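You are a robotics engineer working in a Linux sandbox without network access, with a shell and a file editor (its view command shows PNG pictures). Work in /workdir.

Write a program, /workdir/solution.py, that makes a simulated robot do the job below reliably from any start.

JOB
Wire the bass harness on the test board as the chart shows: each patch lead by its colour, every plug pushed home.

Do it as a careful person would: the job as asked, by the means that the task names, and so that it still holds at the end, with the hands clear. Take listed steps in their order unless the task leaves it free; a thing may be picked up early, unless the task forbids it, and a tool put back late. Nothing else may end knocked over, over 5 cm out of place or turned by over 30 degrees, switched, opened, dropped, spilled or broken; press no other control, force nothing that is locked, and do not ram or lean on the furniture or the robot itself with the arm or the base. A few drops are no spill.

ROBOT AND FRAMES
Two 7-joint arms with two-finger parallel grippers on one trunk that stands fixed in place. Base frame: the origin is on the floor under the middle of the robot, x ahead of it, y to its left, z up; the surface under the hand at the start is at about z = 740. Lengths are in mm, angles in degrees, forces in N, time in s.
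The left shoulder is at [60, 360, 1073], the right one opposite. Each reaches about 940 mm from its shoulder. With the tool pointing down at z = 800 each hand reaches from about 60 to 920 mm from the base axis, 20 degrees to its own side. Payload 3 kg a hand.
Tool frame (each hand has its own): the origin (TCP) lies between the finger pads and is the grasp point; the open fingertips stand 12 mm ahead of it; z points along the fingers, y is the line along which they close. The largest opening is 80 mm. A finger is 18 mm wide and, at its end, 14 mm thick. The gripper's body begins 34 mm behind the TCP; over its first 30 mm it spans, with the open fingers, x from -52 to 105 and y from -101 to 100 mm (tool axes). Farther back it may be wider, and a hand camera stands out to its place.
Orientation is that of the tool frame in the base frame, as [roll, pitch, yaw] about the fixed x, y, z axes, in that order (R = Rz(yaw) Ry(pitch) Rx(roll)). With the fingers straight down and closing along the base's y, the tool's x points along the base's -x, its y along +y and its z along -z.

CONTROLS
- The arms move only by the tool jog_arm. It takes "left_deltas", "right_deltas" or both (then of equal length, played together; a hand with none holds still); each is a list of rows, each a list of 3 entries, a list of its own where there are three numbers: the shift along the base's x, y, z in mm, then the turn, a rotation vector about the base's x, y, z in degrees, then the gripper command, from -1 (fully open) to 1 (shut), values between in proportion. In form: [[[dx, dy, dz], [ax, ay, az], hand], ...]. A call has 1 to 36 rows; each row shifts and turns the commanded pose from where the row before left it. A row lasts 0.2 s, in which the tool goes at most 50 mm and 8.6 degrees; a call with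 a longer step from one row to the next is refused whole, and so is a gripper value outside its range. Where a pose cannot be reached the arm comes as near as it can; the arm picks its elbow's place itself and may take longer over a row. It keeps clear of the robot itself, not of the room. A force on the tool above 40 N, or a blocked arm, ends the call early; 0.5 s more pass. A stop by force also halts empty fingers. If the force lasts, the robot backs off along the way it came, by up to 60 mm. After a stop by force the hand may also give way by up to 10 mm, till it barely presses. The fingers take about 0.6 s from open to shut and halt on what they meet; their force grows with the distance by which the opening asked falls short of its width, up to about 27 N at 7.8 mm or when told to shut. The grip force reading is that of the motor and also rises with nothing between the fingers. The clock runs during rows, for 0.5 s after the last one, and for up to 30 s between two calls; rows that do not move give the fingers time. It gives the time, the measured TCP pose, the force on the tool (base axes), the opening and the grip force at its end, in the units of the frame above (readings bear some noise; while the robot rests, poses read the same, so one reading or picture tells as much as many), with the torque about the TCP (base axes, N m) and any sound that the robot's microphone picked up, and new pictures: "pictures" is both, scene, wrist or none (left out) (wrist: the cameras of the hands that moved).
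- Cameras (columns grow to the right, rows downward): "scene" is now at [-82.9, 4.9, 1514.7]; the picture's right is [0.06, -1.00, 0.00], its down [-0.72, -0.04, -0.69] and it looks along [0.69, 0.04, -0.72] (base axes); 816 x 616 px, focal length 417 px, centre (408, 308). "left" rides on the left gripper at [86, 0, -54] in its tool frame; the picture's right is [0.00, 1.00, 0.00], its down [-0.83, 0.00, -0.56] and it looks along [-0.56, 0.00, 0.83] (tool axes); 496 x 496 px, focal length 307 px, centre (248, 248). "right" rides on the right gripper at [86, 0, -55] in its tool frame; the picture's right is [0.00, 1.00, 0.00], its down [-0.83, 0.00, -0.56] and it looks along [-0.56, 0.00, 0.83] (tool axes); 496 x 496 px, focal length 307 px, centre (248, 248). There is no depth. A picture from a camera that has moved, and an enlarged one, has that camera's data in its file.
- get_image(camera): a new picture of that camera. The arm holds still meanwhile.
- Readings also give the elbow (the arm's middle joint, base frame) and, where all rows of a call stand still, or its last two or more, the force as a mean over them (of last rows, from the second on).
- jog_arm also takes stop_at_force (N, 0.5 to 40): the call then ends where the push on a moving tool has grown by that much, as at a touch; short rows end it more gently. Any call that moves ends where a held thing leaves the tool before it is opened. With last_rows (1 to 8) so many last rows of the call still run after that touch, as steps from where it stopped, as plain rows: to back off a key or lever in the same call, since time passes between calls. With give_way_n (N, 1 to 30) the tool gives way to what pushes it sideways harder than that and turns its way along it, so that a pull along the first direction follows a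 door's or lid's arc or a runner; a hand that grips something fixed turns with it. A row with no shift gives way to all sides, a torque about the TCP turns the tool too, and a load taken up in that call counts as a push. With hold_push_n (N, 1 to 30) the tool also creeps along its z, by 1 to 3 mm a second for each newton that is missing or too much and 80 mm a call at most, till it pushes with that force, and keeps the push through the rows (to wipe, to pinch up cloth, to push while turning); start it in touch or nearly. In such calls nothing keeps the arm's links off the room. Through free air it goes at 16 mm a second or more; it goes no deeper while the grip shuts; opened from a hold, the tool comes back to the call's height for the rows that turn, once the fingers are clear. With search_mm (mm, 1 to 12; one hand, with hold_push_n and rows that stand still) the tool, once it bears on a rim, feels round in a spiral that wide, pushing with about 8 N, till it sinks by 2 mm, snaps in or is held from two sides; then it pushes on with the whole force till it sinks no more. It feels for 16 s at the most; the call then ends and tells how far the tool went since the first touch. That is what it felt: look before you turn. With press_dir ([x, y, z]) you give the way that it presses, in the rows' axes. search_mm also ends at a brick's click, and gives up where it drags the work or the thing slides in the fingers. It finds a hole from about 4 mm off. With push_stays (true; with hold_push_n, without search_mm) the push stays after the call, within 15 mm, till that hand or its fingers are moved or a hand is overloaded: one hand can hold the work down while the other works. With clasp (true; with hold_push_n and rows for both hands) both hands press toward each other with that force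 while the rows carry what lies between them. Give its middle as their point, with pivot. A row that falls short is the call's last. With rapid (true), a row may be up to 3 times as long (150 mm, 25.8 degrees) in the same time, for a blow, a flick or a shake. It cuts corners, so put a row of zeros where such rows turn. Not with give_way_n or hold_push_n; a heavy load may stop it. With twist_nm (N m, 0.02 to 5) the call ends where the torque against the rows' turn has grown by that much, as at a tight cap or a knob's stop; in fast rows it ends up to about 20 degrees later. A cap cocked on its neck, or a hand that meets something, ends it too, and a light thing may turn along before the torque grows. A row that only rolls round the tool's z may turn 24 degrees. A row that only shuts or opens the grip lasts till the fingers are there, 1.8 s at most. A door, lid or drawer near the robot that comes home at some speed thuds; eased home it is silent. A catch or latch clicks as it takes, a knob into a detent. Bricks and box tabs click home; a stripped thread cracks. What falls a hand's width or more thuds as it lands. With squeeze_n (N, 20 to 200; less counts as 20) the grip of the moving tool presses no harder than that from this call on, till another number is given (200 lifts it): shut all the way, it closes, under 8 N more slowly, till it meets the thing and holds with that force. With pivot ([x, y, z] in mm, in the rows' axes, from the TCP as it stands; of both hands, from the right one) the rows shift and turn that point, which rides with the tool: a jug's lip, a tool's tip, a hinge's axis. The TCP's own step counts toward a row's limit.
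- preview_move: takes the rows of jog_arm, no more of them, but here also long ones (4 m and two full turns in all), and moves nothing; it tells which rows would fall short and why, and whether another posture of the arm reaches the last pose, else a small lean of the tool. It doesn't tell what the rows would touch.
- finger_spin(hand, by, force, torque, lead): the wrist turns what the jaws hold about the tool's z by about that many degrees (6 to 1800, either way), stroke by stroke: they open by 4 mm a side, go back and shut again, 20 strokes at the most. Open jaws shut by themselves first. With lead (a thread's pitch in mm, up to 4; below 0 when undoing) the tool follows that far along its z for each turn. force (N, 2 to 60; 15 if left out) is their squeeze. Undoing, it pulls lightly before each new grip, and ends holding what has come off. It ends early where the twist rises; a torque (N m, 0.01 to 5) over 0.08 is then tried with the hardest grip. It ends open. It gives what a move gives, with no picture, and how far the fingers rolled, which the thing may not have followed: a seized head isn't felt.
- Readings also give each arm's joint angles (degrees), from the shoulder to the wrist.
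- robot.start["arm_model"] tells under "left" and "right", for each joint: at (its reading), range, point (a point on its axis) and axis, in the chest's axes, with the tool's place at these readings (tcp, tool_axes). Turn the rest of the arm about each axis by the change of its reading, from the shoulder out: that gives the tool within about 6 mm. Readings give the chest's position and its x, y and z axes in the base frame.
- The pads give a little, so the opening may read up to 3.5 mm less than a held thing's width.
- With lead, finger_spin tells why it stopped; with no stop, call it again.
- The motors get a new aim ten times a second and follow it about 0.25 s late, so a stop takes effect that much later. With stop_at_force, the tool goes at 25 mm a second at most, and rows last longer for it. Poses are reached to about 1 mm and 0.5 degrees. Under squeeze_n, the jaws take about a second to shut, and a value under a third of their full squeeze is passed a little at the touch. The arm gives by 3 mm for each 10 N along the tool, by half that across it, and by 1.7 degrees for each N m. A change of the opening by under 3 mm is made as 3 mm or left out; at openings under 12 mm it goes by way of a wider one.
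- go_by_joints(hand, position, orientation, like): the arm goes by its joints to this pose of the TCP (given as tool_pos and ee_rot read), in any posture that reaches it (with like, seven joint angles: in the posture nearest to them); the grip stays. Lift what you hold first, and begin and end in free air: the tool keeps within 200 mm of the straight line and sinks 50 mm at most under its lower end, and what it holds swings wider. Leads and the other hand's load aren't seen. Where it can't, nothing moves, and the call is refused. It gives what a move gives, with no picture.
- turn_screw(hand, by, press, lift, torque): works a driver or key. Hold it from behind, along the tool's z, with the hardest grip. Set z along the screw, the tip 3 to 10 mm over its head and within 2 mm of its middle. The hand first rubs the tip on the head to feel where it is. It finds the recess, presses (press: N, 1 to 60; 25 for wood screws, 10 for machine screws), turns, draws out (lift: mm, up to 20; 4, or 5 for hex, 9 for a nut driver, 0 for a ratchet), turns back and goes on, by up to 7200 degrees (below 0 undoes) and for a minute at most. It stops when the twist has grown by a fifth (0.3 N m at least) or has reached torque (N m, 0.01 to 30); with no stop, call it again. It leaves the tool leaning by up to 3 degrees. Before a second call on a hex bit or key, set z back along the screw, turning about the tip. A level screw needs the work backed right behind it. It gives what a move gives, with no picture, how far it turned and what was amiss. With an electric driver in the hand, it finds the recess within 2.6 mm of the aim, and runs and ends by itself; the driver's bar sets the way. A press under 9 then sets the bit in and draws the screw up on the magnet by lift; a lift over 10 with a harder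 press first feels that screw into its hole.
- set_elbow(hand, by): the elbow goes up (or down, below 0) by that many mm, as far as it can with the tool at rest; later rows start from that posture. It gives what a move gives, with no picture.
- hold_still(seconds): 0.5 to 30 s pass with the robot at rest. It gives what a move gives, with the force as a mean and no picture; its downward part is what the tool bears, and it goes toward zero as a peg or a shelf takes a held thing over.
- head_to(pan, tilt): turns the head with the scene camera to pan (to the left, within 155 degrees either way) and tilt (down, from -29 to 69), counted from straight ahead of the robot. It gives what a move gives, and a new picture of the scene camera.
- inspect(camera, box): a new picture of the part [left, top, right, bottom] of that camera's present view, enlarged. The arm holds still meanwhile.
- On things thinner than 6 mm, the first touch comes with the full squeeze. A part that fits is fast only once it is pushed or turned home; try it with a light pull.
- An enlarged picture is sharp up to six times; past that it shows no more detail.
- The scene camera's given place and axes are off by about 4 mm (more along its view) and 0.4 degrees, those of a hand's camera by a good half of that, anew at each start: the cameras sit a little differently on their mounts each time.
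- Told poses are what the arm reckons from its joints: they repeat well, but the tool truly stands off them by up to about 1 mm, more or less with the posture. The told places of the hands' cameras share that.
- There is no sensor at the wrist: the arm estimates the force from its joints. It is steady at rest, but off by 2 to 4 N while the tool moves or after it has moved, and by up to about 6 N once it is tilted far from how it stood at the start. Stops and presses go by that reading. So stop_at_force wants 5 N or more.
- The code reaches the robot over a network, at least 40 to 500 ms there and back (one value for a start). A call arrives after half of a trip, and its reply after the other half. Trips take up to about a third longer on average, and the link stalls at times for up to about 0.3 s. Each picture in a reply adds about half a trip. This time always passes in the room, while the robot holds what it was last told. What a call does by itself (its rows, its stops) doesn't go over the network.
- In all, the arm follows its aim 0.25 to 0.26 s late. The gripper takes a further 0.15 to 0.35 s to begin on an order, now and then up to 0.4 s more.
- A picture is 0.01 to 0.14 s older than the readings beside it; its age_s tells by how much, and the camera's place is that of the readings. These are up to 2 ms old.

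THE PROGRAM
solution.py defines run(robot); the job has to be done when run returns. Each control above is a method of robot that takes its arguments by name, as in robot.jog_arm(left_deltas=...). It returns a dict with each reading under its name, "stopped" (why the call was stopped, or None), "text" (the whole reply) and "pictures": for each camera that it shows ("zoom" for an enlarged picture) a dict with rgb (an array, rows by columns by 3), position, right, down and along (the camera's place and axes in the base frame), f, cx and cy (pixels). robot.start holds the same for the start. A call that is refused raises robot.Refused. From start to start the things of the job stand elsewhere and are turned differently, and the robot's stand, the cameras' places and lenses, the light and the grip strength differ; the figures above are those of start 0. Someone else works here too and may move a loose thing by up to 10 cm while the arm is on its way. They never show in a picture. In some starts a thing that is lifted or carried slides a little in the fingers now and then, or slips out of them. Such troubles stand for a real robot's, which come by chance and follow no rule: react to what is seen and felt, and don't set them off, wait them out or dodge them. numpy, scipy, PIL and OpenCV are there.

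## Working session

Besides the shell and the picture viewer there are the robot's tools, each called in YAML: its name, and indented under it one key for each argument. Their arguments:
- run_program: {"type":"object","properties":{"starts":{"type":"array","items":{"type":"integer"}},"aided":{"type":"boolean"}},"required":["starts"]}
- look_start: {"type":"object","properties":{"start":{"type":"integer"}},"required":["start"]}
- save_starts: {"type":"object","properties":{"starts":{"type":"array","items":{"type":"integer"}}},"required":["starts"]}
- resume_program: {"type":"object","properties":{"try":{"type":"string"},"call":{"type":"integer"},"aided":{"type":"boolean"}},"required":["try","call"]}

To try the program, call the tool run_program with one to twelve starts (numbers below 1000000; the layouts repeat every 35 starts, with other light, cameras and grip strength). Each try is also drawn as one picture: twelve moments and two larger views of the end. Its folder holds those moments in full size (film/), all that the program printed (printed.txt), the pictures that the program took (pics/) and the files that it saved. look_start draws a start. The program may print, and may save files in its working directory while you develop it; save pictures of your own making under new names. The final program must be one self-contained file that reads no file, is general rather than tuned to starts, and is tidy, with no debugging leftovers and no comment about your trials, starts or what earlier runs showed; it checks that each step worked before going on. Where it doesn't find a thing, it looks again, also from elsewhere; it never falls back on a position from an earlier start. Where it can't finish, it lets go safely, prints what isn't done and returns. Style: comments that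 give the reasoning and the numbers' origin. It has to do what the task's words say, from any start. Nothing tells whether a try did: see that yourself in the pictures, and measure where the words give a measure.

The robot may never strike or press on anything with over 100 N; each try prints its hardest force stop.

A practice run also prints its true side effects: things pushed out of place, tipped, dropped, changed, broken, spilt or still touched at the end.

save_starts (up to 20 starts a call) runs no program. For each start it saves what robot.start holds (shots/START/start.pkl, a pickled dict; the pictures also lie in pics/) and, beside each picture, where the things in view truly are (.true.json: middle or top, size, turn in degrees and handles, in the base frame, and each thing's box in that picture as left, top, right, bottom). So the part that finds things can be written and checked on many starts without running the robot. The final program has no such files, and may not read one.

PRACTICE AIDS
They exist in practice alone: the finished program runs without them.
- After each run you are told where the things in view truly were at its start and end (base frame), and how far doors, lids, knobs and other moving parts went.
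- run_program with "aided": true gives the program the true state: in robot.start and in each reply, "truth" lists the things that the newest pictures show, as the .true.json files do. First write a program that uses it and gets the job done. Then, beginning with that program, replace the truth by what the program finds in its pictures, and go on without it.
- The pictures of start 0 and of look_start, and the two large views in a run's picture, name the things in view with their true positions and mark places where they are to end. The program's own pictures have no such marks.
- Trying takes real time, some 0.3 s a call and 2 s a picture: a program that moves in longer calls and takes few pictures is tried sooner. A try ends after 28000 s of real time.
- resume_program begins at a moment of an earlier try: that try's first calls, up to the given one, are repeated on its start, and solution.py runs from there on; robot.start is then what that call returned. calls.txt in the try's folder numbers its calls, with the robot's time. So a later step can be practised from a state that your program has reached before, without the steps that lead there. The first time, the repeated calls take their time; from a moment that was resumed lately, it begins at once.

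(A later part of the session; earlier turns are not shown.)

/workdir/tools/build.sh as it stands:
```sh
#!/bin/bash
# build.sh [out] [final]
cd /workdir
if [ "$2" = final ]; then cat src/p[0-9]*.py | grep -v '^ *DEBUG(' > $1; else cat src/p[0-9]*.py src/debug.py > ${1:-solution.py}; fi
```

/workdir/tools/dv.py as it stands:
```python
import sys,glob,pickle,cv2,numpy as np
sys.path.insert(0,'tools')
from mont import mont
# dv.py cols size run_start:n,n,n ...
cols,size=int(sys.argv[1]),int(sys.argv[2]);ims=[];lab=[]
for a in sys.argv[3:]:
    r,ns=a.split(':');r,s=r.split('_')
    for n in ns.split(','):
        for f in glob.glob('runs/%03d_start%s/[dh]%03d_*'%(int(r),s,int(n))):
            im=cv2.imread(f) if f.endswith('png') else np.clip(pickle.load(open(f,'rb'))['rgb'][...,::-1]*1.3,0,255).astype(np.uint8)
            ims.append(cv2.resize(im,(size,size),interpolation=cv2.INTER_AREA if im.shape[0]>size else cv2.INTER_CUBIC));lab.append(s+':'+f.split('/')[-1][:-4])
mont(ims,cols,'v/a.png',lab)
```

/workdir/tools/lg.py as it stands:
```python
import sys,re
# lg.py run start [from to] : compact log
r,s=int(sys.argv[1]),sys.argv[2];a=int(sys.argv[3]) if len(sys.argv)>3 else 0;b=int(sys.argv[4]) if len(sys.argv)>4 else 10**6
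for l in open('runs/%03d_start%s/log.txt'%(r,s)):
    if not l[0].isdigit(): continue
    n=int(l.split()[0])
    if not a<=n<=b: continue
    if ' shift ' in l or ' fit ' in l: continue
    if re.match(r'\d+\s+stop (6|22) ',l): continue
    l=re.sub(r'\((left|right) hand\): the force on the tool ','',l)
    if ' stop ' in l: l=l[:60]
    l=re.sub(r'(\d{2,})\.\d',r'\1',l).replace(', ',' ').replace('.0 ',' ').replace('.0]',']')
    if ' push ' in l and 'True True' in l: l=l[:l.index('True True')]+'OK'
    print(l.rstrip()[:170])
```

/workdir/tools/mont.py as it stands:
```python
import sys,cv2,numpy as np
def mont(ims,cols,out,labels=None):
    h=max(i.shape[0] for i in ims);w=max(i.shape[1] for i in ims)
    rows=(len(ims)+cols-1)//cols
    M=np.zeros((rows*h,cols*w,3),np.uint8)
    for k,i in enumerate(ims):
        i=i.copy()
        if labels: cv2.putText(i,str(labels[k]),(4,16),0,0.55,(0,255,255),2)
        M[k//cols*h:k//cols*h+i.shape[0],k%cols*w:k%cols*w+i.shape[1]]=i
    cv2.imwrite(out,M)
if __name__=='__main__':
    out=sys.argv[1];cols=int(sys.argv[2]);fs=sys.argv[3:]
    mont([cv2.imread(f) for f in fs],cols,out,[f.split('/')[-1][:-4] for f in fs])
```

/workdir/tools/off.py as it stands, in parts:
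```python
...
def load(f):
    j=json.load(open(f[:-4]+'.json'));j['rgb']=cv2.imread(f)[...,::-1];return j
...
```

View /workdir/v/a.png

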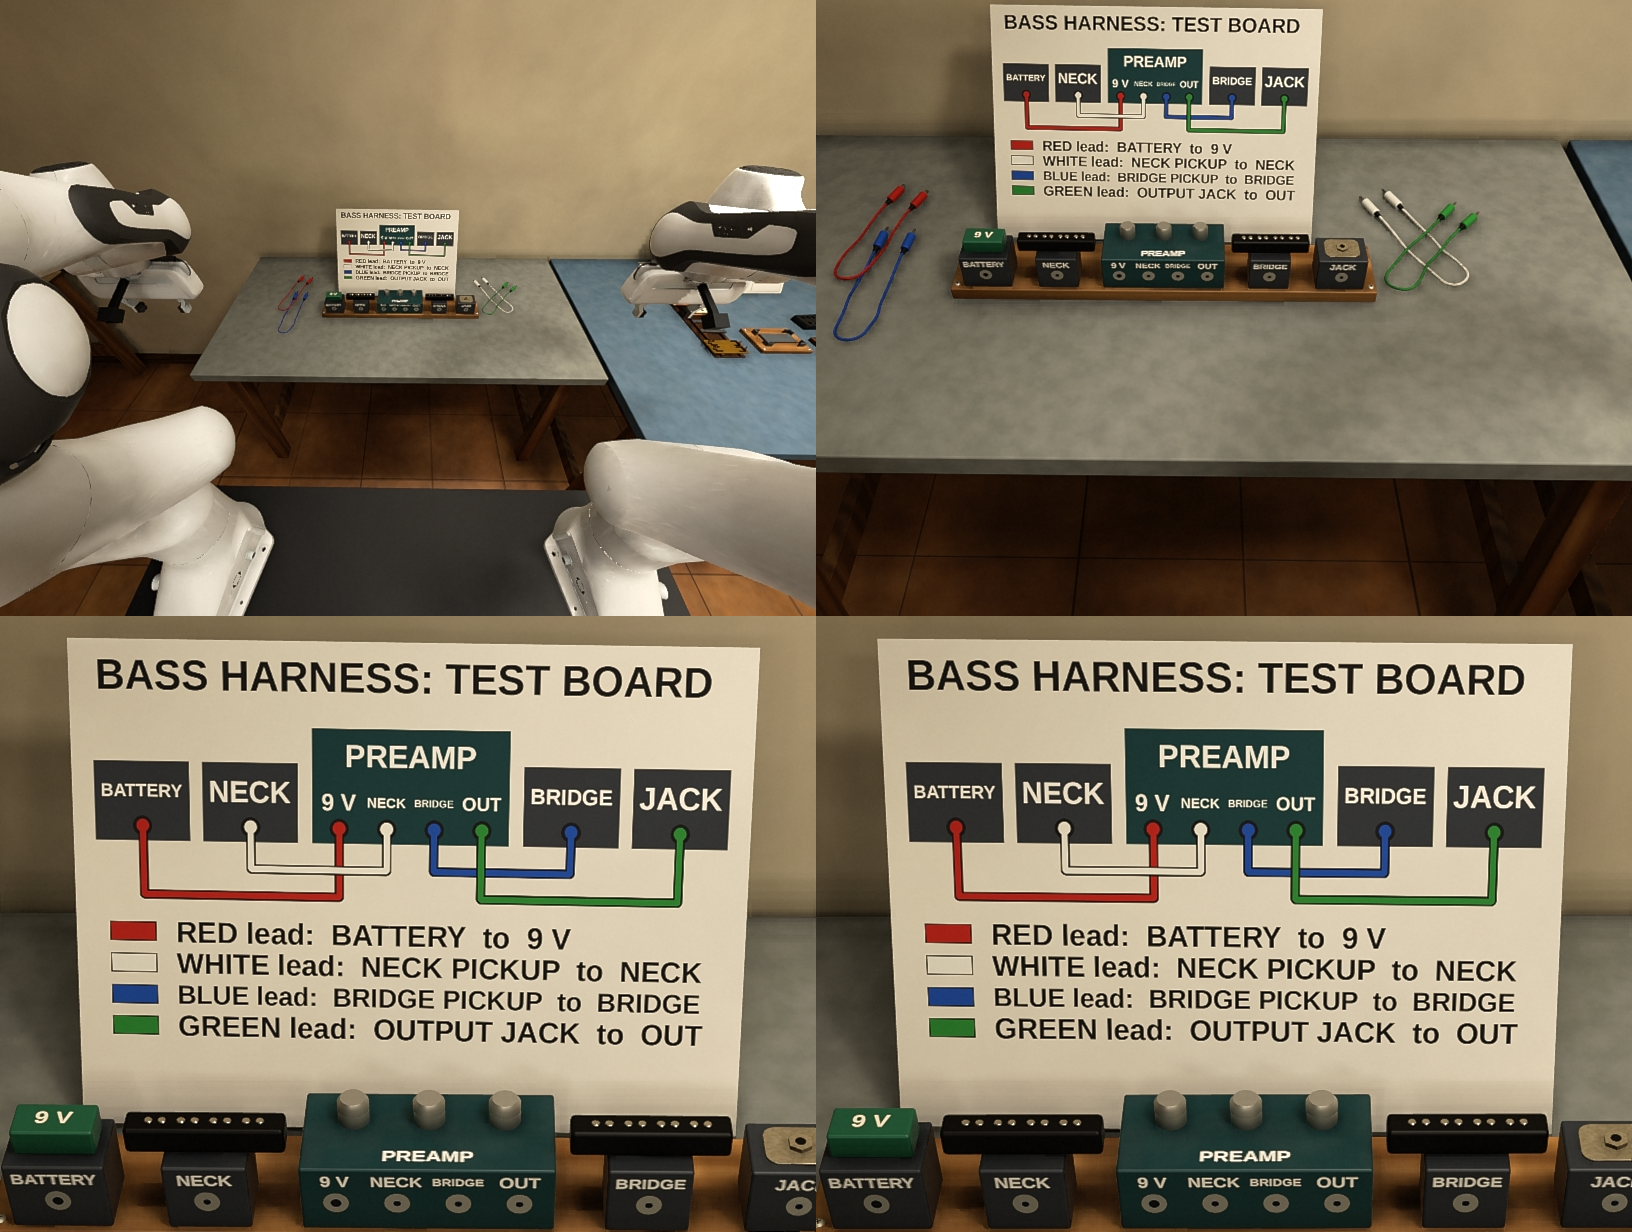

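View /workdir/v/b.png

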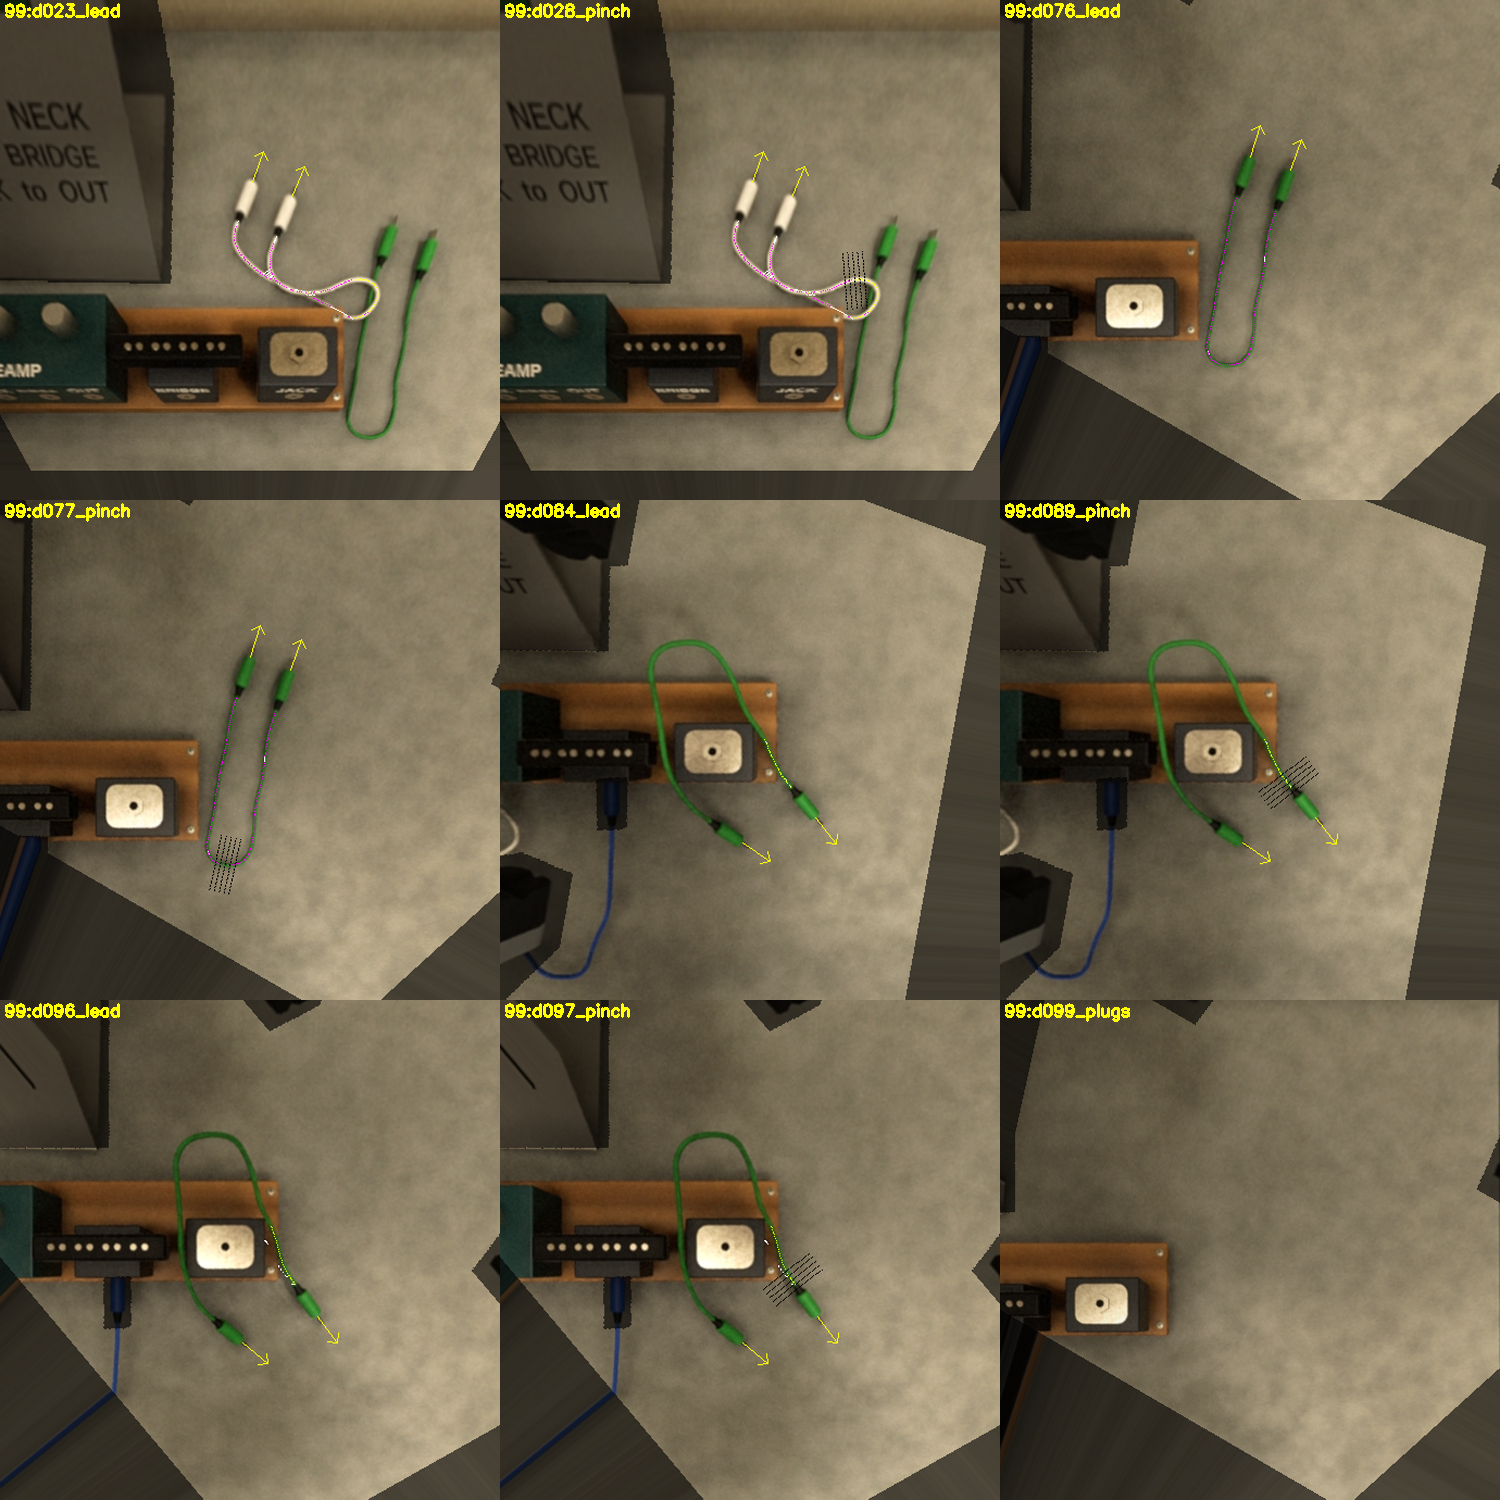

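```bash
cd /workdir; cat tools/off.py; for s in 79 90 99 104 97 82 89 73 88 101 102; do echo "== $s"; python3 tools/lg.py 23 $s | grep -E "pinch|grip None|TROUBLE|hang|stop|short|untwist" | grep -v "no grip\|nowhere" | cut -c1-120; done
```

```text
import sys,glob,json,cv2,numpy as np,re,importlib.util,subprocess
sys.path.insert(0,'tools')
from mont import mont
subprocess.run(['tools/build.sh','/tmp/sol.py','final'],stdout=subprocess.DEVNULL)
sp=importlib.util.spec_from_file_location('s','/tmp/sol.py');S=importlib.util.module_from_spec(sp);sys.modules['s']=S;sp.loader.exec_module(S)
def load(f):
    j=json.load(open(f[:-4]+'.json'));j['rgb']=cv2.imread(f)[...,::-1];return j
def calls(run):
    return {int(l.split()[0]):float(l.split()[1]) for l in open('runs/%s/calls.txt'%run)}
def pics(run,t,n=3):
    """the last n hand pictures taken up to time t"""
    c=calls(run)
    fs=sorted((int(f.split('/')[-1].split('_')[0]),f) for f in glob.glob('runs/%s/pics/*.png'%run) if re.search('_(left|right).png',f))
    return fs,c
def show(top,leads,size=450):
    im=top.view.sample(top.grid)[...,::-1];im=im*(110/np.median(im[top.valid]));im[~top.valid]*=.4
    im=np.ascontiguousarray(np.clip(im,0,255).astype(np.uint8)[::-1,::-1]);o=top.grid[-1,-1];cam=top.view.place
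    def px(p):
        p=cam+(p-cam)*(o[2]-cam[2])/(p[2]-cam[2]);return (int(round(o[1]-p[1])),int(round(o[0]-p[0])))
    for L in leads:
        for p in L.cord: cv2.circle(im,px(p),0,(255,0,255) if p[2]<747 else (0,255,255),-1)
        for p in L.plugs: cv2.arrowedLine(im,px(p.at(14.)),px(p.at(44.)),(0,255,255),1,tipLength=.3)
    return cv2.resize(im,(size,size))
== 79
2 t56 grip None left 0 15 23 0 25 256 False
6 t72 hang -170 -100 left
9 t126 grip None left 0 15 23 0 25 194 False
13 t141 hang 100 170 left
34 t264 pinch whole right [714 -393 752 -51 0 0] 22 168 [608 -25 951 90 0 0]
36 t275 pinched 2.4 [-0.1 -1 0.3 -0 -0.1 -0.1]
74 t478 pinch whole right [549 -503 753 -83 0 0] 22 161 [608 -230 958 90 0 0]
76 t490 pinched 2.1 [1 -0.1 -0.7 -0.2 0.1 0]
== 90
2 t53 grip None left 0 15 23 1 25 357 False
6 t68 hang -115 -185 left
9 t120 pinch whole left [406 367 752 -89 0 0] 22 162 [508 170 957 -89 -0 0]
11 t131 pinched 2.6 [0.2 0.2 0.5 -0.1 0 -0.2]
31 t250 pinch whole right [481 -341 752 80 0 0] 22 165 [509 -239 954 90 0 0]
33 t262 pinched 2.6 [-0.3 0 0.2 0 0.1 0]
35    short [324 -240 825 90 0 0] [324 -239 806 90 -0.1 -0.1] [-0.8 -0.7 -1] [-42 1.6 62 173 -16 5.5 -54]
36 t287 TROUBLE the right arm didn't reach its aim
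39 t308 grip None right 0 15 23 0 25 151 False
43 t322 hang 0 -70 right
45    untwist [-113 -29 154 134 11 7.8 34] [-23 -30 -1.1 150 -0.7 60 -23]
83 t531 pinch whole right [327 -242 775 92 0 0] 22 169 [508 -179 950 90 0 0]
84 t544 pinched 2.3 [-0.2 -0.1 -3.9 -0 -0.1 0.1]
== 99
2 t50 pinch whole left [636 380 753 88 0 0] 22 153 [632 170 966 -90 -0 0]
4 t65 pinched 1.7 [-1 0 -0.7 0.1 -0.1 0.2]
28 t189 pinch whole right [807 -241 755 94 0 0] 22 126 [703 -359 993 89 0 0]
30    stop None 5 1 passed its limit at 40  N (the readings
31 t208 pinched 2 [1.1 0.4 -2.8 0 -0 0]
38 t272 hang 15 130 right
54 t403 pinch whole left [552 405 752 75 0 0] 22 166 [607 -39 953 -90 -0 0]
56 t417 pinched 2 [-0.1 0.1 0.4 -0.1 0.1 -0]
77 t572 pinch whole right [665 -255 754 77 18 0] 22 165 [607 -179 954 89 0 0]
79 t587 pinched 0.9 [1 0 0.5 -0 -0.3 0]
80 t599 TROUBLE the green lead slipped out of the fingers
89 t628 pinch whole right [687 -240 769 36 18 0] 22 21 [763 -309 1099 89 0 0]
90    stop None 5 1 passed its limit at 40  N (the readings
91 t643 pinched 4.9 [-2.1 3.7 -0.7 0.2 0 -0.5]
92 t643 TROUBLE the fingers missed the green cord
97 t671 pinch whole right [688 -241 769 38 18 0] 22 21 [763 -309 1098 89 0 0]
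98 t686 pinched 4.6 [0 -0.7 -1.1 -0.2 0.3 0]
157    untwist [-116 -38 123 91 34 89 0.1] [-29 -30 4.8 150 3 60 -27]
== 104
2 t62 pinch whole left [562 212 752 -59 0 0] 22 166 [607 -165 953 -90 -0 0]
4 t76 pinched 2.7 [-0.7 -0.2 0.4 0.3 0.1 -0.1]
6 t119 pinch whole left [736 297 752 -95 0 0] 22 162 [607 120 957 -90 -0 0]
8 t132 pinched 2.7 [0.1 -0.1 0.7 -0.1 -0.2 -0.2]
22 t220 hang 134 54 left
39 t325 pinch whole right [470 -418 752 -56 0 0] 22 166 [607 -35 954 90 0 0]
41 t338 pinched 2.5 [0.3 0.3 0.4 -0 -0 0]
79 t545 pinch whole right [701 -309 754 -99 -18 0] 22 166 [607 -230 953 90 0 0]
81 t558 pinched 2.1 [0.4 0 0.6 -0.1 -0.1 -0.3]
90 t608 grip None right 0 15 12 0 25 232 True
94 t623 hang -180 -250 right
125 t746 TROUBLE the green plug won't go into socket 8
152 t827 TROUBLE the green plug sits badly in the fingers
== 97
3 t63 pinch whole left [543 291 752 76 0 0] 22 166 [557 -266 953 -89 15 0]
5 t78 pinched 1.9 [0.7 0.2 -0.3 0.1 -0.3 0.1]
8 t125 pinch whole left [661 274 753 85 0 0] 22 162 [556 18 957 -89 -0 0]
9    stop None 5 1 passed its limit at 40  N (the readings a
10 t139 pinched 2.2 [0.7 -0.4 -1.4 -0 -0.1 0]
29    untwist [116 37 -144 149 23 64 -44] [9.2 -35 -31 149 -20 63 -7.7]
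31 t269 pinch whole right [536 -361 752 63 0 0] 22 166 [557 -151 953 90 0 0]
33 t281 pinched 1.9 [0.5 0.3 0 -0.2 0.1 0.1]
39 t325 hang 15 130 right
73 t494 pinch whole right [449 -513 752 -85 0 0] 22 166 [558 -331 953 -89 -0 0]
75 t506 pinched 2.2 [0.6 -0.1 -0.1 -0.1 0.2 -0.1]
== 82
2 t51 pinch whole left [572 263 752 -69 0 0] 22 162 [607 20 957 -89 -0 0]
4 t65 pinched 2.3 [0.2 0.6 0.4 0 -0.2 -0]
24 t205 pinch whole right [491 -426 753 -88 0 0] 22 166 [607 -149 953 90 0 0]
26 t220 pinched 1.7 [0.5 0.1 -0.7 0.2 0.3 0.2]
50 t354 TROUBLE the blue lead's cord can't be reached
56 t379 TROUBLE the blue lead's cord can't be reached
58 t403 pinch whole left [713 85 851 64 0 0] 22 153 [633 -189 966 -89 15 0]
59 t416 pinched 2.3 [-0 1 -3.6 0.1 0.1 0.3]
79 t551 pinch whole right [664 -465 752 57 0 0] 22 165 [608 -329 954 90 0 0]
82 t567 pinched 1.7 [-0.7 -0.4 0.4 0.1 0.4 -0.1]
== 89
2 t52 pinch whole left [614 275 752 -70 0 0] 22 163 [657 70 956 -90 -0 0]
4 t67 pinched 2 [0.2 0.7 0.8 0.1 0.1 0]
24 t190 pinch whole right [503 -269 752 -77 0 0] 22 170 [656 -99 950 90 0 0]
26 t205 pinched 1.3 [0.5 0.8 0.4 -0 -0.2 0]
51 t359 pinch whole left [793 200 793 67 0 0] 22 134 [681 -139 985 -90 15 0]
52 t373 pinched 2.3 [0.7 1.3 -4 -0 -0.1 0]
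60 t435 hang -98 -18 right
76 t543 pinch whole right [757 -506 752 -61 0 0] 22 169 [656 -279 950 -90 -0 0]
78 t557 pinched 1.7 [0 0.2 0.2 -0.1 0.1 0]
== 73
2 t41 pinch whole left [386 357 752 80 0 0] 22 164 [507 69 955 -89 -0 0]
4 t55 pinched 2 [0.6 0.3 0.1 -0.1 -0 0]
24 t167 grip None right 0 15 23 0 9.2 110 False
28 t181 hang 0 -70 right
49 t316 pinch whole left [345 197 752 -30 0 0] 22 146 [533 -140 973 -89 -0 0]
51 t327 pinched 2 [-0.6 -0.2 0.3 -0.1 0.1 -0.1]
72 t448 pinch whole right [604 -366 754 69 18 0] 22 167 [508 -280 952 90 0 0]
74 t459 pinched 1 [0.1 -0.7 0.8 0 0.3 0.1]
75 t473 TROUBLE the green lead slipped out of the fingers
79    untwist [-113 -41 119 106 37 79 -10] [-25 -30 0.4 150 0.4 60 -24]
83 t498 grip None right 20 15 19 0 6.3 125 True
87 t516 hang -180 -250 right
== 88
3 t58 grip None left 10 23 26 0 9.6 0.6 False
7 t74 hang -20 50 left
10 t132 pinch whole left [769 186 754 -84 18 0] 22 157 [658 26 962 -90 -0 0]
12 t145 pinched 2.3 [0.9 0.3 0.5 -0.1 0 -0.2]
22 t192 grip None left 0 15 12 0 25 143 True
26 t208 hang 175 105 left
47 t333 pinch whole right [511 -442 752 -78 0 0] 22 168 [657 -188 951 89 0 0]
49 t346 pinched 2.6 [0.3 -0.9 0.5 -0.4 -0.1 0.2]
55 t392 hang -42 18 right
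83 t537 hang -50 -130 right
99 t635 pinch whole right [748 -557 752 -62 0 0] 22 168 [657 -328 952 -90 -0 0]
101 t647 pinched 2.3 [0.4 -0.5 0.2 -0.1 0.2 0.1]
== 101
2 t60 pinch whole left [614 462 752 59 0 0] 22 164 [608 -115 955 -89 -0 0]
4 t75 pinched 2.3 [0.9 -0.4 0.3 0.1 0.1 -0.1]
7 t121 pinch whole left [709 369 752 -100 0 0] 22 166 [607 169 954 -89 -0 0]
9 t134 pinched 2.3 [-0.1 -0.1 0.6 -0.1 -0.1 0.2]
30 t248 pinch whole right [696 -311 752 -67 0 0] 22 168 [608 -0.3 951 90 0 0]
32 t260 pinched 2.3 [1.2 0 0.6 0.1 -0.1 0]
70 t464 pinch whole right [717 -415 752 -61 0 0] 22 169 [608 -180 951 90 0 0]
72 t475 pinched 1.7 [0.2 0.3 0.7 -0.1 0.1 0.3]
== 102
2 t56 pinch whole left [551 327 752 75 0 0] 22 167 [658 -215 952 -89 30 0]
4 t70 pinched 1.7 [0.1 -0.8 0.6 0 0.1 0.1]
6 t114 pinch whole left [734 273 753 -99 0 0] 22 168 [657 69 951 -89 -0 0]
9 t130 pinched 2 [-0.2 -0.2 -0.5 0.2 0.1 0.1]
29 t248 pinch whole right [604 -416 752 -76 0 0] 22 167 [658 -100 952 90 0 0]
31 t261 pinched 1.1 [1 -0.3 0.5 -0.2 -0 0.1]
69 t456 pinch whole right [547 -507 752 -71 0 0] 22 164 [658 -280 956 -89 -0 0]
71 t468 pinched 2 [0.4 0.4 0.6 0.2 0.4 0.1]
77 t511 hang -169 -54 right
```

```bash
cd /workdir; python3 tools/lg.py 23 104 78 175 | cut -c1-150; python3 tools/lg.py 23 82 44 62 | cut -c1-150
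```

```text
78 t545 lead green 2 186 168 True {} True
79 t545 pinch whole right [701 -309 754 -99 -18 0] 22 166 [607 -230 953 90 0 0]
81 t558 pinched 2.1 [0.4 0 0.6 -0.1 -0.1 -0.3]
82 t593 plugs green [-102 -172 2 11] [-90 -197 2 11]
83 t593 no grip 7 117 False 9.6 False
84 t593 no grip 5 139 False 9.6 False
85 t593 no grip 5 117 False 9.6 False
86 t593 no grip 7 139 False 9.6 False
87 t608 lead green 2 182 165 True {} False
88 t608 no grip None 87 False 9.6 False
89 t608 no grip None 109 False 9.6 False
90 t608 grip None right 0 15 12 0 25 232 True
91 t614 hover 103
93 t620 shut 2.5
94 t623 hang -180 -250 right
95    resync [628 -209 1165 2.3 14 -0.1] [0.6 -0.2 -3 0 0 0] [1.6 -0.2 -3.1] [30 -3.9 -14 113 -5.5 55 16]
96 t661 plugs green [-115 -184 6 11] [-121 -250 4 11]
97 t661 grip 7 right 0 15 23 0 25 296 False
98 t665 hover 110
100 t671 shut 10
102 t676 held [0.2 -0.1 -8.6] -17 10
104 t686 push 7 True False [-12 0 -0.2 0.3 -0.5 0.3] [-1.4 -2.4 -0.3]
106 t689 held [3.6 0.1 -8.5] 0.2 10
108 t696 push 7 True False [-11 -0 -0.3 -0.1 0.3 -0.3] [-2.3 -0.8 0.9]
110 t699 held [3.3 0.1 -8.8] 0.2 10
112 t709 push 7 True False [-11 0.2 -0.6 0 -0.4 -0.4] [-1.6 -1 -0.9]
114 t713 held [3.3 -0.2 -9.1] 0.4 10
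116 t722 push 7 True False [-11 0.3 -0.1 0 -0.1 0.1] [0 -0.5 -0.6]
118 t725 held [3.3 0 -9.5] 0 10
120 t732 push 7 True False [-10 -0.1 0.1 -0 0.4 -0.2] [-1.4 -1.4 -2.7]
122 t735 held [3.4 0.3 -10] -0.3 10
124 t743 push 7 True False [-9.9 -0.1 -0.7 -0 -0.2 0.2] [-1.4 -0.7 -2.3]
125 t746 TROUBLE the green plug won't go into socket 8
126 t757 check [5 7]
129 t759 plugs green [-122 -255 6 11] [-87 -149 14 11]
130 t759 grip 7 right 0 15 23 0 25 301 False
131 t764 hover 109
133 t770 shut 11
135 t775 held [0.5 0.2 -8] -17 11
137 t784 push 7 True False [-13 -0.2 -0.6 -0.2 -0.5 -0.2] [-1.1 -1.6 -2.1]
139 t787 held [3.2 0.4 -7.7] -0.3 10
141 t797 push 7 True False [-12 -0.2 -0.6 0.3 -0.2 -0.1] [-0.9 -0.9 0.9]
143 t800 held [3.4 0.1 -8.3] -0.3 10
145 t807 push 7 True False [-11 0.5 -0.4 -0.1 -0.3 0.1] [-1.2 -0.7 -1.1]
147 t810 held [3.8 0.1 -9.6] -0.4 10
149 t823 push 7 True False [-2.5 1.2 -5 0.4 -0.8 -0.3] [0.5 -2.5 -0.6]
151 t827 held None None 10
152 t827 TROUBLE the green plug sits badly in the fingers
153 t839 check [5 7]
156 t841 plugs green [-121 -256 -2 11] [-86 -147 14 11]
157 t841 grip 7 right 0 15 23 0 25 276 False
158 t845 hover 113
160 t851 shut 10
162 t856 held [2.2 0 -8.1] 1.4 10
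164 t869 push 7 OK
165 t877 plugs green [-85 -144 20 11]
166 t877 grip 5 right 0 15 23 7 25 241 False
167 t884 hover 100
169 t890 shut 10
171 t895 held [2.3 -0.2 -8.9] 1.5 10
173 t908 push 5 OK
174 t923 check [0 1 2 3]
44 t330 push 3 OK
45 t354 lead blue 2 33 41 False {'green': (np.float64(0.0) np.float64(0.0))} None
46 t354 no grip None 3 False 0 False
47 t354 no grip None 8 False 0 False
48 t354 no grip None 0 False 0 True
49 t354 no grip None 0 False 0 True
50 t354 TROUBLE the blue lead's cord can't be reached
51 t379 lead blue 2 36 45 False {'green': (np.float64(0.0) np.float64(0.0))} None
52 t379 no grip None 0 False 0 False
53 t379 no grip None 0 False 0 False
54 t379 no grip None 0 False 0 True
55 t379 no grip None 0 False 0 True
56 t379 TROUBLE the blue lead's cord can't be reached
57 t403 lead blue 2 190 270 False {'green': (np.float64(0.0) np.float64(0.0))} False
58 t403 pinch whole left [713 85 851 64 0 0] 22 153 [633 -189 966 -89 15 0]
59 t416 pinched 2.3 [-0 1 -3.6 0.1 0.1 0.3]
60 t453 plugs blue [-117 -119 22 11] [-85 -65 18 11]
61 t453 grip 6 right 0 15 23 0 25 290 False
62 t460 hover 97
```

```bash
cd /workdir; ls runs/023_start82/d0[45]*; python3 tools/dv.py 3 560 23_82:$(ls runs/023_start82/d0[45]*lead*.png | sed 's/.*\/d0*\([0-9]*\)_.*/\1/' | paste -sd,) 23_104:$(ls runs/023_start104/d08*.png | sed 's/.*\/d0*\([0-9]*\)_.*/\1/' | paste -sd,) 23_88:$(ls runs/023_start88/d01[3-9]*.png | sed 's/.*\/d0*\([0-9]*\)_.*/\1/' | head -1| paste -sd,)
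```

```text
runs/023_start82/d045_lead.png
runs/023_start82/d051_lead.png
runs/023_start82/d057_lead.png
runs/023_start82/d058_pinch.png
```

View /workdir/v/a.png

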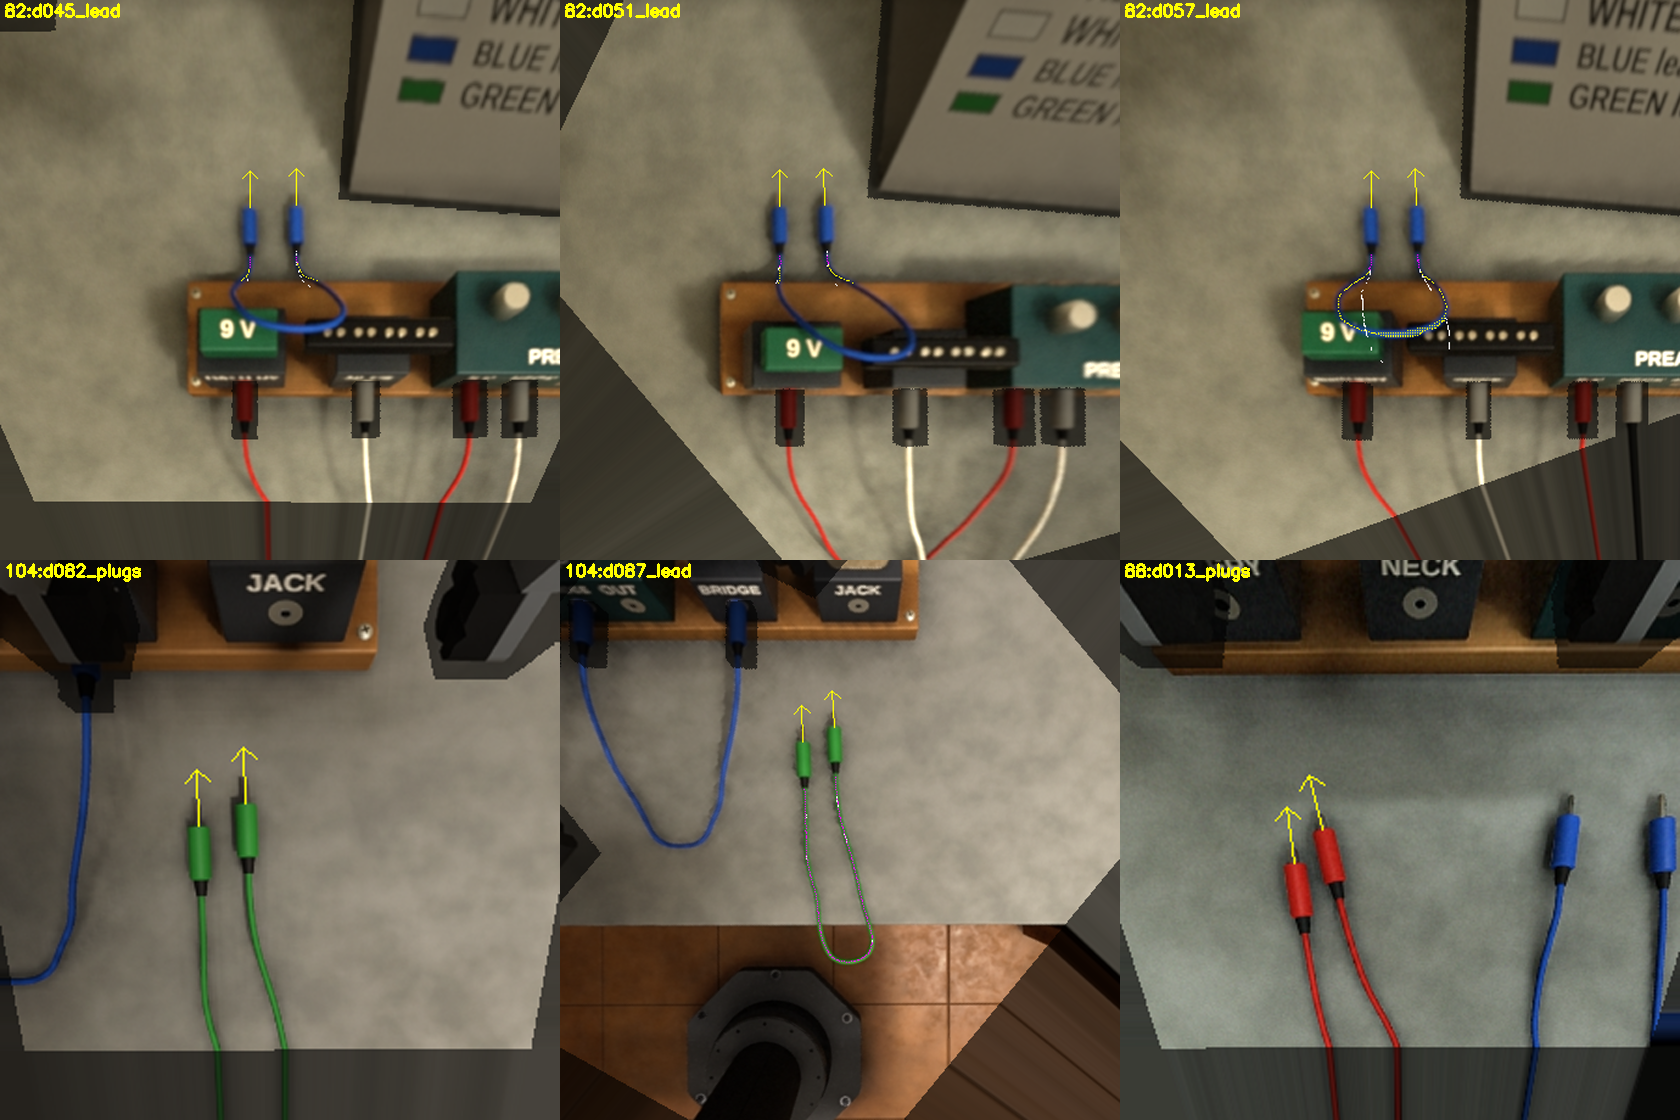

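```bash
cd /workdir; cat src/p4_close.py | sed -n 1,125p; cat tools/t_held.py
```

```text
# ==== Close measurements with a hand camera =====================================================

def climb(score, start, steps, reach=3, rounds=4):
    """Coarse-to-fine grid search. `score` rates many rows of parameters at once."""
    best = np.asarray(start, float)
    offsets = np.array(list(itertools.product(range(-reach, reach + 1), repeat=len(best))))
    for k in range(rounds):
        tries = best + offsets * np.asarray(steps) / 2.5 ** k
        rating = score(tries, 2.5 ** -k)
        best = tries[rating.argmax()]
    return best, float(rating.max())


def contrast(bright, dark, full=0.6):
    """Near 1 where `bright` is at least `full` (a logarithm) over `dark`."""
    return np.tanh((bright - dark) / full)


def camera_error(view, pose, width):
    """Where the camera truly sits, less its told place (tool axes), or None. It is told some
    3 mm wrong, but the dark finger pads are where the robot says, so three edges of each pad
    fix it: the tip, the joint with the pale finger, and the far rear edge."""
    along = np.linspace(0.2, 0.8, 5)[:, None]
    edges, outward = [], []
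    for side in (-1, 1):
        inner, outer = side * (width / 2 + 1), side * (width / 2 + PAD_THICK)
        for a, b, out in (([PAD_X, inner, PAD_TIP], [PAD_X, outer, PAD_TIP], [0, 0, 1]),
                          ([PAD_X, outer, PAD_TIP], [PAD_X, outer, PAD_REAR], [0, side, 0]),
                          ([-PAD_X, inner, PAD_REAR], [-PAD_X, outer, PAD_REAR], [0, 0, -1])):
            edges.append(a + along * np.subtract(b, a))
            outward.append(np.tile(out, (len(along), 1)))
    edges, outward = np.vstack(edges), np.vstack(outward)
    grey = log_of(cv2.GaussianBlur(view.rgb.mean(-1), (0, 0), 1.0))

    def score(errors, scale):
        points, gap = edges - errors[:, None], max(1.2 * scale, 0.35) * outward
        return contrast(view.sample(on_tool(pose, points + gap), grey),
                        view.sample(on_tool(pose, points - gap), grey), 1.0).mean(1)

    error, rating = climb(score, np.zeros(3), np.full(3, 1.2), reach=7)
    return error if rating > 0.3 else None


def find_ring(view, board, place, spread):
    """The middle of a socket's ring near this place, and the ring's radius, both as they would
    be in the plane of the board's face; or None."""
    plane = board.axes()[1:]
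    turn = np.radians(np.arange(0, 360, 10))
    circle = np.stack([np.cos(turn), np.sin(turn)], -1) @ plane
    grey = cv2.GaussianBlur(view.rgb.mean(-1), (0, 0), 1.0)
    log = log_of(grey)

    def around(tries, image, share, more):
        return view.sample(place + (tries[:, :2] @ plane)[:, None] + (share * tries[:, 2, None, None] + more) * circle, image)

    def likeness(tries, scale):
        rim = contrast(around(tries, log, 1, -1.2 * scale), around(tries, log, 1, 1.2 * scale), 1.0)
        return (0.8 * rim + 0.2 * contrast(around(tries, log, 0.75, 0), around(tries, log, 0, 0.8))).mean(1)

    def sharpness(tries, scale):                # on plain values, as logarithms shift a blurred edge
        gap = max(0.4 * scale, 0.15)
        return (around(tries, grey, 1, -gap) - around(tries, grey, 1, gap)).mean(1)

    rough, rating = climb(likeness, [0, 0, RING_R], [spread / 8, spread / 8, 0.1], reach=8, rounds=2)
    best, _ = climb(sharpness, rough, [0.15, 0.15, 0.15], reach=4)
    return (place + best[:2] @ plane, best[2]) if rating > 0.5 else None


def plug_map(view, colour):
    """A picture in which this colour of plug stands about 1 over black things."""
    log = log_of(cv2.GaussianBlur(view.rgb, (0, 0), 1.0))
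    return log.mean(-1) / 1.6 if colour == "white" else tints(log)[colour]


def barrel_shift(view, colour, plug, low, high):
    """How far a plug lies ahead of where it is thought to be (between low and high), or None if
    it isn't there. Seen from above or behind, the step from the barrel to the black boot tells."""
    image, shifts = plug_map(view, colour), np.arange(low, high, 0.25)

    def level(steps):
        return view.sample(plug.at(shifts[:, None] + steps - BARREL_HALF) + [0, 0, BOOT_R - 0.5], image).mean(1)

    boot = level(-np.arange(0.5, 4, 0.5))
    best = (level(np.arange(0.5, 4, 0.5)) - boot).argmax()
    DEBUG(None, "shift", colour, shifts[best], int((level(np.arange(1.0, 18)) - boot)[best] * 100))
    return shifts[best] if (level(np.arange(1.0, 18)) - boot)[best] > 0.4 else None


def find_held_plug(view, pose, colour):
    """The middle of the barrel between the fingers and how far its pin points upward; or None.
    The barrel hides the pin, but three arcs fix the plug: the rear rim against the pads (its
    size gives the distance), the foot of the black boot, and the front rim."""
    image = plug_map(view, colour)
    # Each arc: place along the plug, radius, angles from the top, +1 if the plug's colour is inside.
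    arcs = ((1 - BARREL_HALF, RIM_R, np.r_[-105:-64:5, 65:106:5], 1),
            (-BARREL_HALF, BOOT_R, np.r_[-85:86:10], -1),
            (BARREL_HALF - 1, RIM_R, np.r_[-45:46:5], 1))
    along, radius, turn, inside = (np.concatenate([np.broadcast_to(arc[k], arc[2].shape) for arc in arcs])[:, None]
                                   for k in range(4))
    forward, left, up = heading(pose[3]), heading(pose[3] + 90), np.array([0, 0, 1.0])
    start = on_tool(pose, [0, 0, 9]) - (BARREL_HALF - 1) * forward
    sight = (start - view.place) / np.linalg.norm(start - view.place)
    ways = np.array([np.cross(sight, left), sight, left])

    def plug(tries):
        """The rear face's middle and the plug's axis, from steps across and along the sight."""
        tilt = np.radians(tries[..., :1])
        return start + tries[..., 1:] @ ways[:tries.shape[-1] - 1], np.cos(tilt) * forward + np.sin(tilt) * up

    def score(tries, gap):
        rear, axis = plug(tries[:, None])
        middle = rear + (along + BARREL_HALF) * axis
        out = np.sin(np.radians(turn)) * left + np.cos(np.radians(turn)) * np.cross(axis, left)
        return contrast(view.sample(middle + (radius - inside * gap) * out, image),
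                        view.sample(middle + (radius + inside * gap) * out, image)).mean(1)

    rough, _ = climb(lambda tries, scale: score(tries, 0.7), np.zeros(3), [1.8, 0.7, 0.8], reach=9, rounds=1)
    best, rating = climb(lambda tries, scale: score(tries, max(0.4 * scale, 0.15)), np.r_[rough, 0], [1.0, 0.3, 1.5, 0.3])
    rear, axis = plug(best)
    DEBUG(None, "fit", best, rating)
    return (rear + BARREL_HALF * axis, float(best[0])) if rating > 0.4 else None
import pickle,glob,sys,time,numpy as np,cv2
sys.path.insert(0,'tools');sys.path.insert(0,'/tmp')
import sol
from sol import *
L=[]
sol.DEBUG=lambda *a,**k:L.append(a)
for f in sorted(glob.glob(sys.argv[1])):
    d=pickle.load(open(f,'rb'));v=View(d);pose=d['pose']
    t=time.time();r=find_held_plug(v,pose,d['colour']);t=time.time()-t
    s=''
    if r:
        o=r[0]-pose[:3];s='a %.1f y %.1f h %.1f tilt %.1f  z %.1f'%(o@heading(pose[3]),o@heading(pose[3]+90),-o[2],r[1],r[0][2])
    print(f.split('/')[-1][:-4].ljust(12),d['colour'].ljust(6),s,' rating %.2f'%L[-1][-1],np.round(d['args'][1],1) if 'table' in f else '','%.2fs'%t)
```

```bash
cd /workdir; sed -n 100,106p runs/023_start104/log.txt | cut -c1-160; cat > tools/hv.py <<'EOF'
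import pickle,sys,glob,cv2,numpy as np
ims=[]
for a in sys.argv[3:]:
    r,ns=a.split(':');r,s=r.split('_')
    for n in ns.split(','):
        f=glob.glob('/workdir/runs/%03d_start%s/h%03d_*.pkl'%(int(r),s,int(n)))[0]
        d=pickle.load(open(f,'rb'));im=cv2.resize(np.clip(d['rgb'][...,::-1]*1.4,0,255).astype(np.uint8),(int(sys.argv[2]),)*2)
        cv2.putText(im,'%s:%s p%.0f'%(s,n,d['pose'][4]),(3,16),0,.55,(0,255,255),2);ims.append(im)
c=int(sys.argv[1])
while len(ims)%c: ims.append(ims[0]*0)
cv2.imwrite('/workdir/v/a.png',np.vstack([np.hstack(ims[i:i+c]) for i in range(0,len(ims),c)]))
EOF
python3 tools/hv.py 4 400 23_104:102,106,122,135,139,147,151,162
```

```text
100 t671 shut 10.4
101    fit [-17.5, 2.9, -4.0, -0.1] 0.7
102 t676 held [0.2, -0.1, -8.6] -17.5 10.4
103    stop 22 35 18 (right hand): the force on the tool changed by as much as  was asked; the commanded pose now lies on the row's line, a
104 t686 push 7 True False [-12.7, 0.0, -0.2, 0.3, -0.5, 0.3] [-1.4, -2.4, -0.3]
105    fit [0.2, -1.1, -2.3, 0.0] 0.6
106 t689 held [3.6, 0.1, -8.5] 0.2 10.3
```

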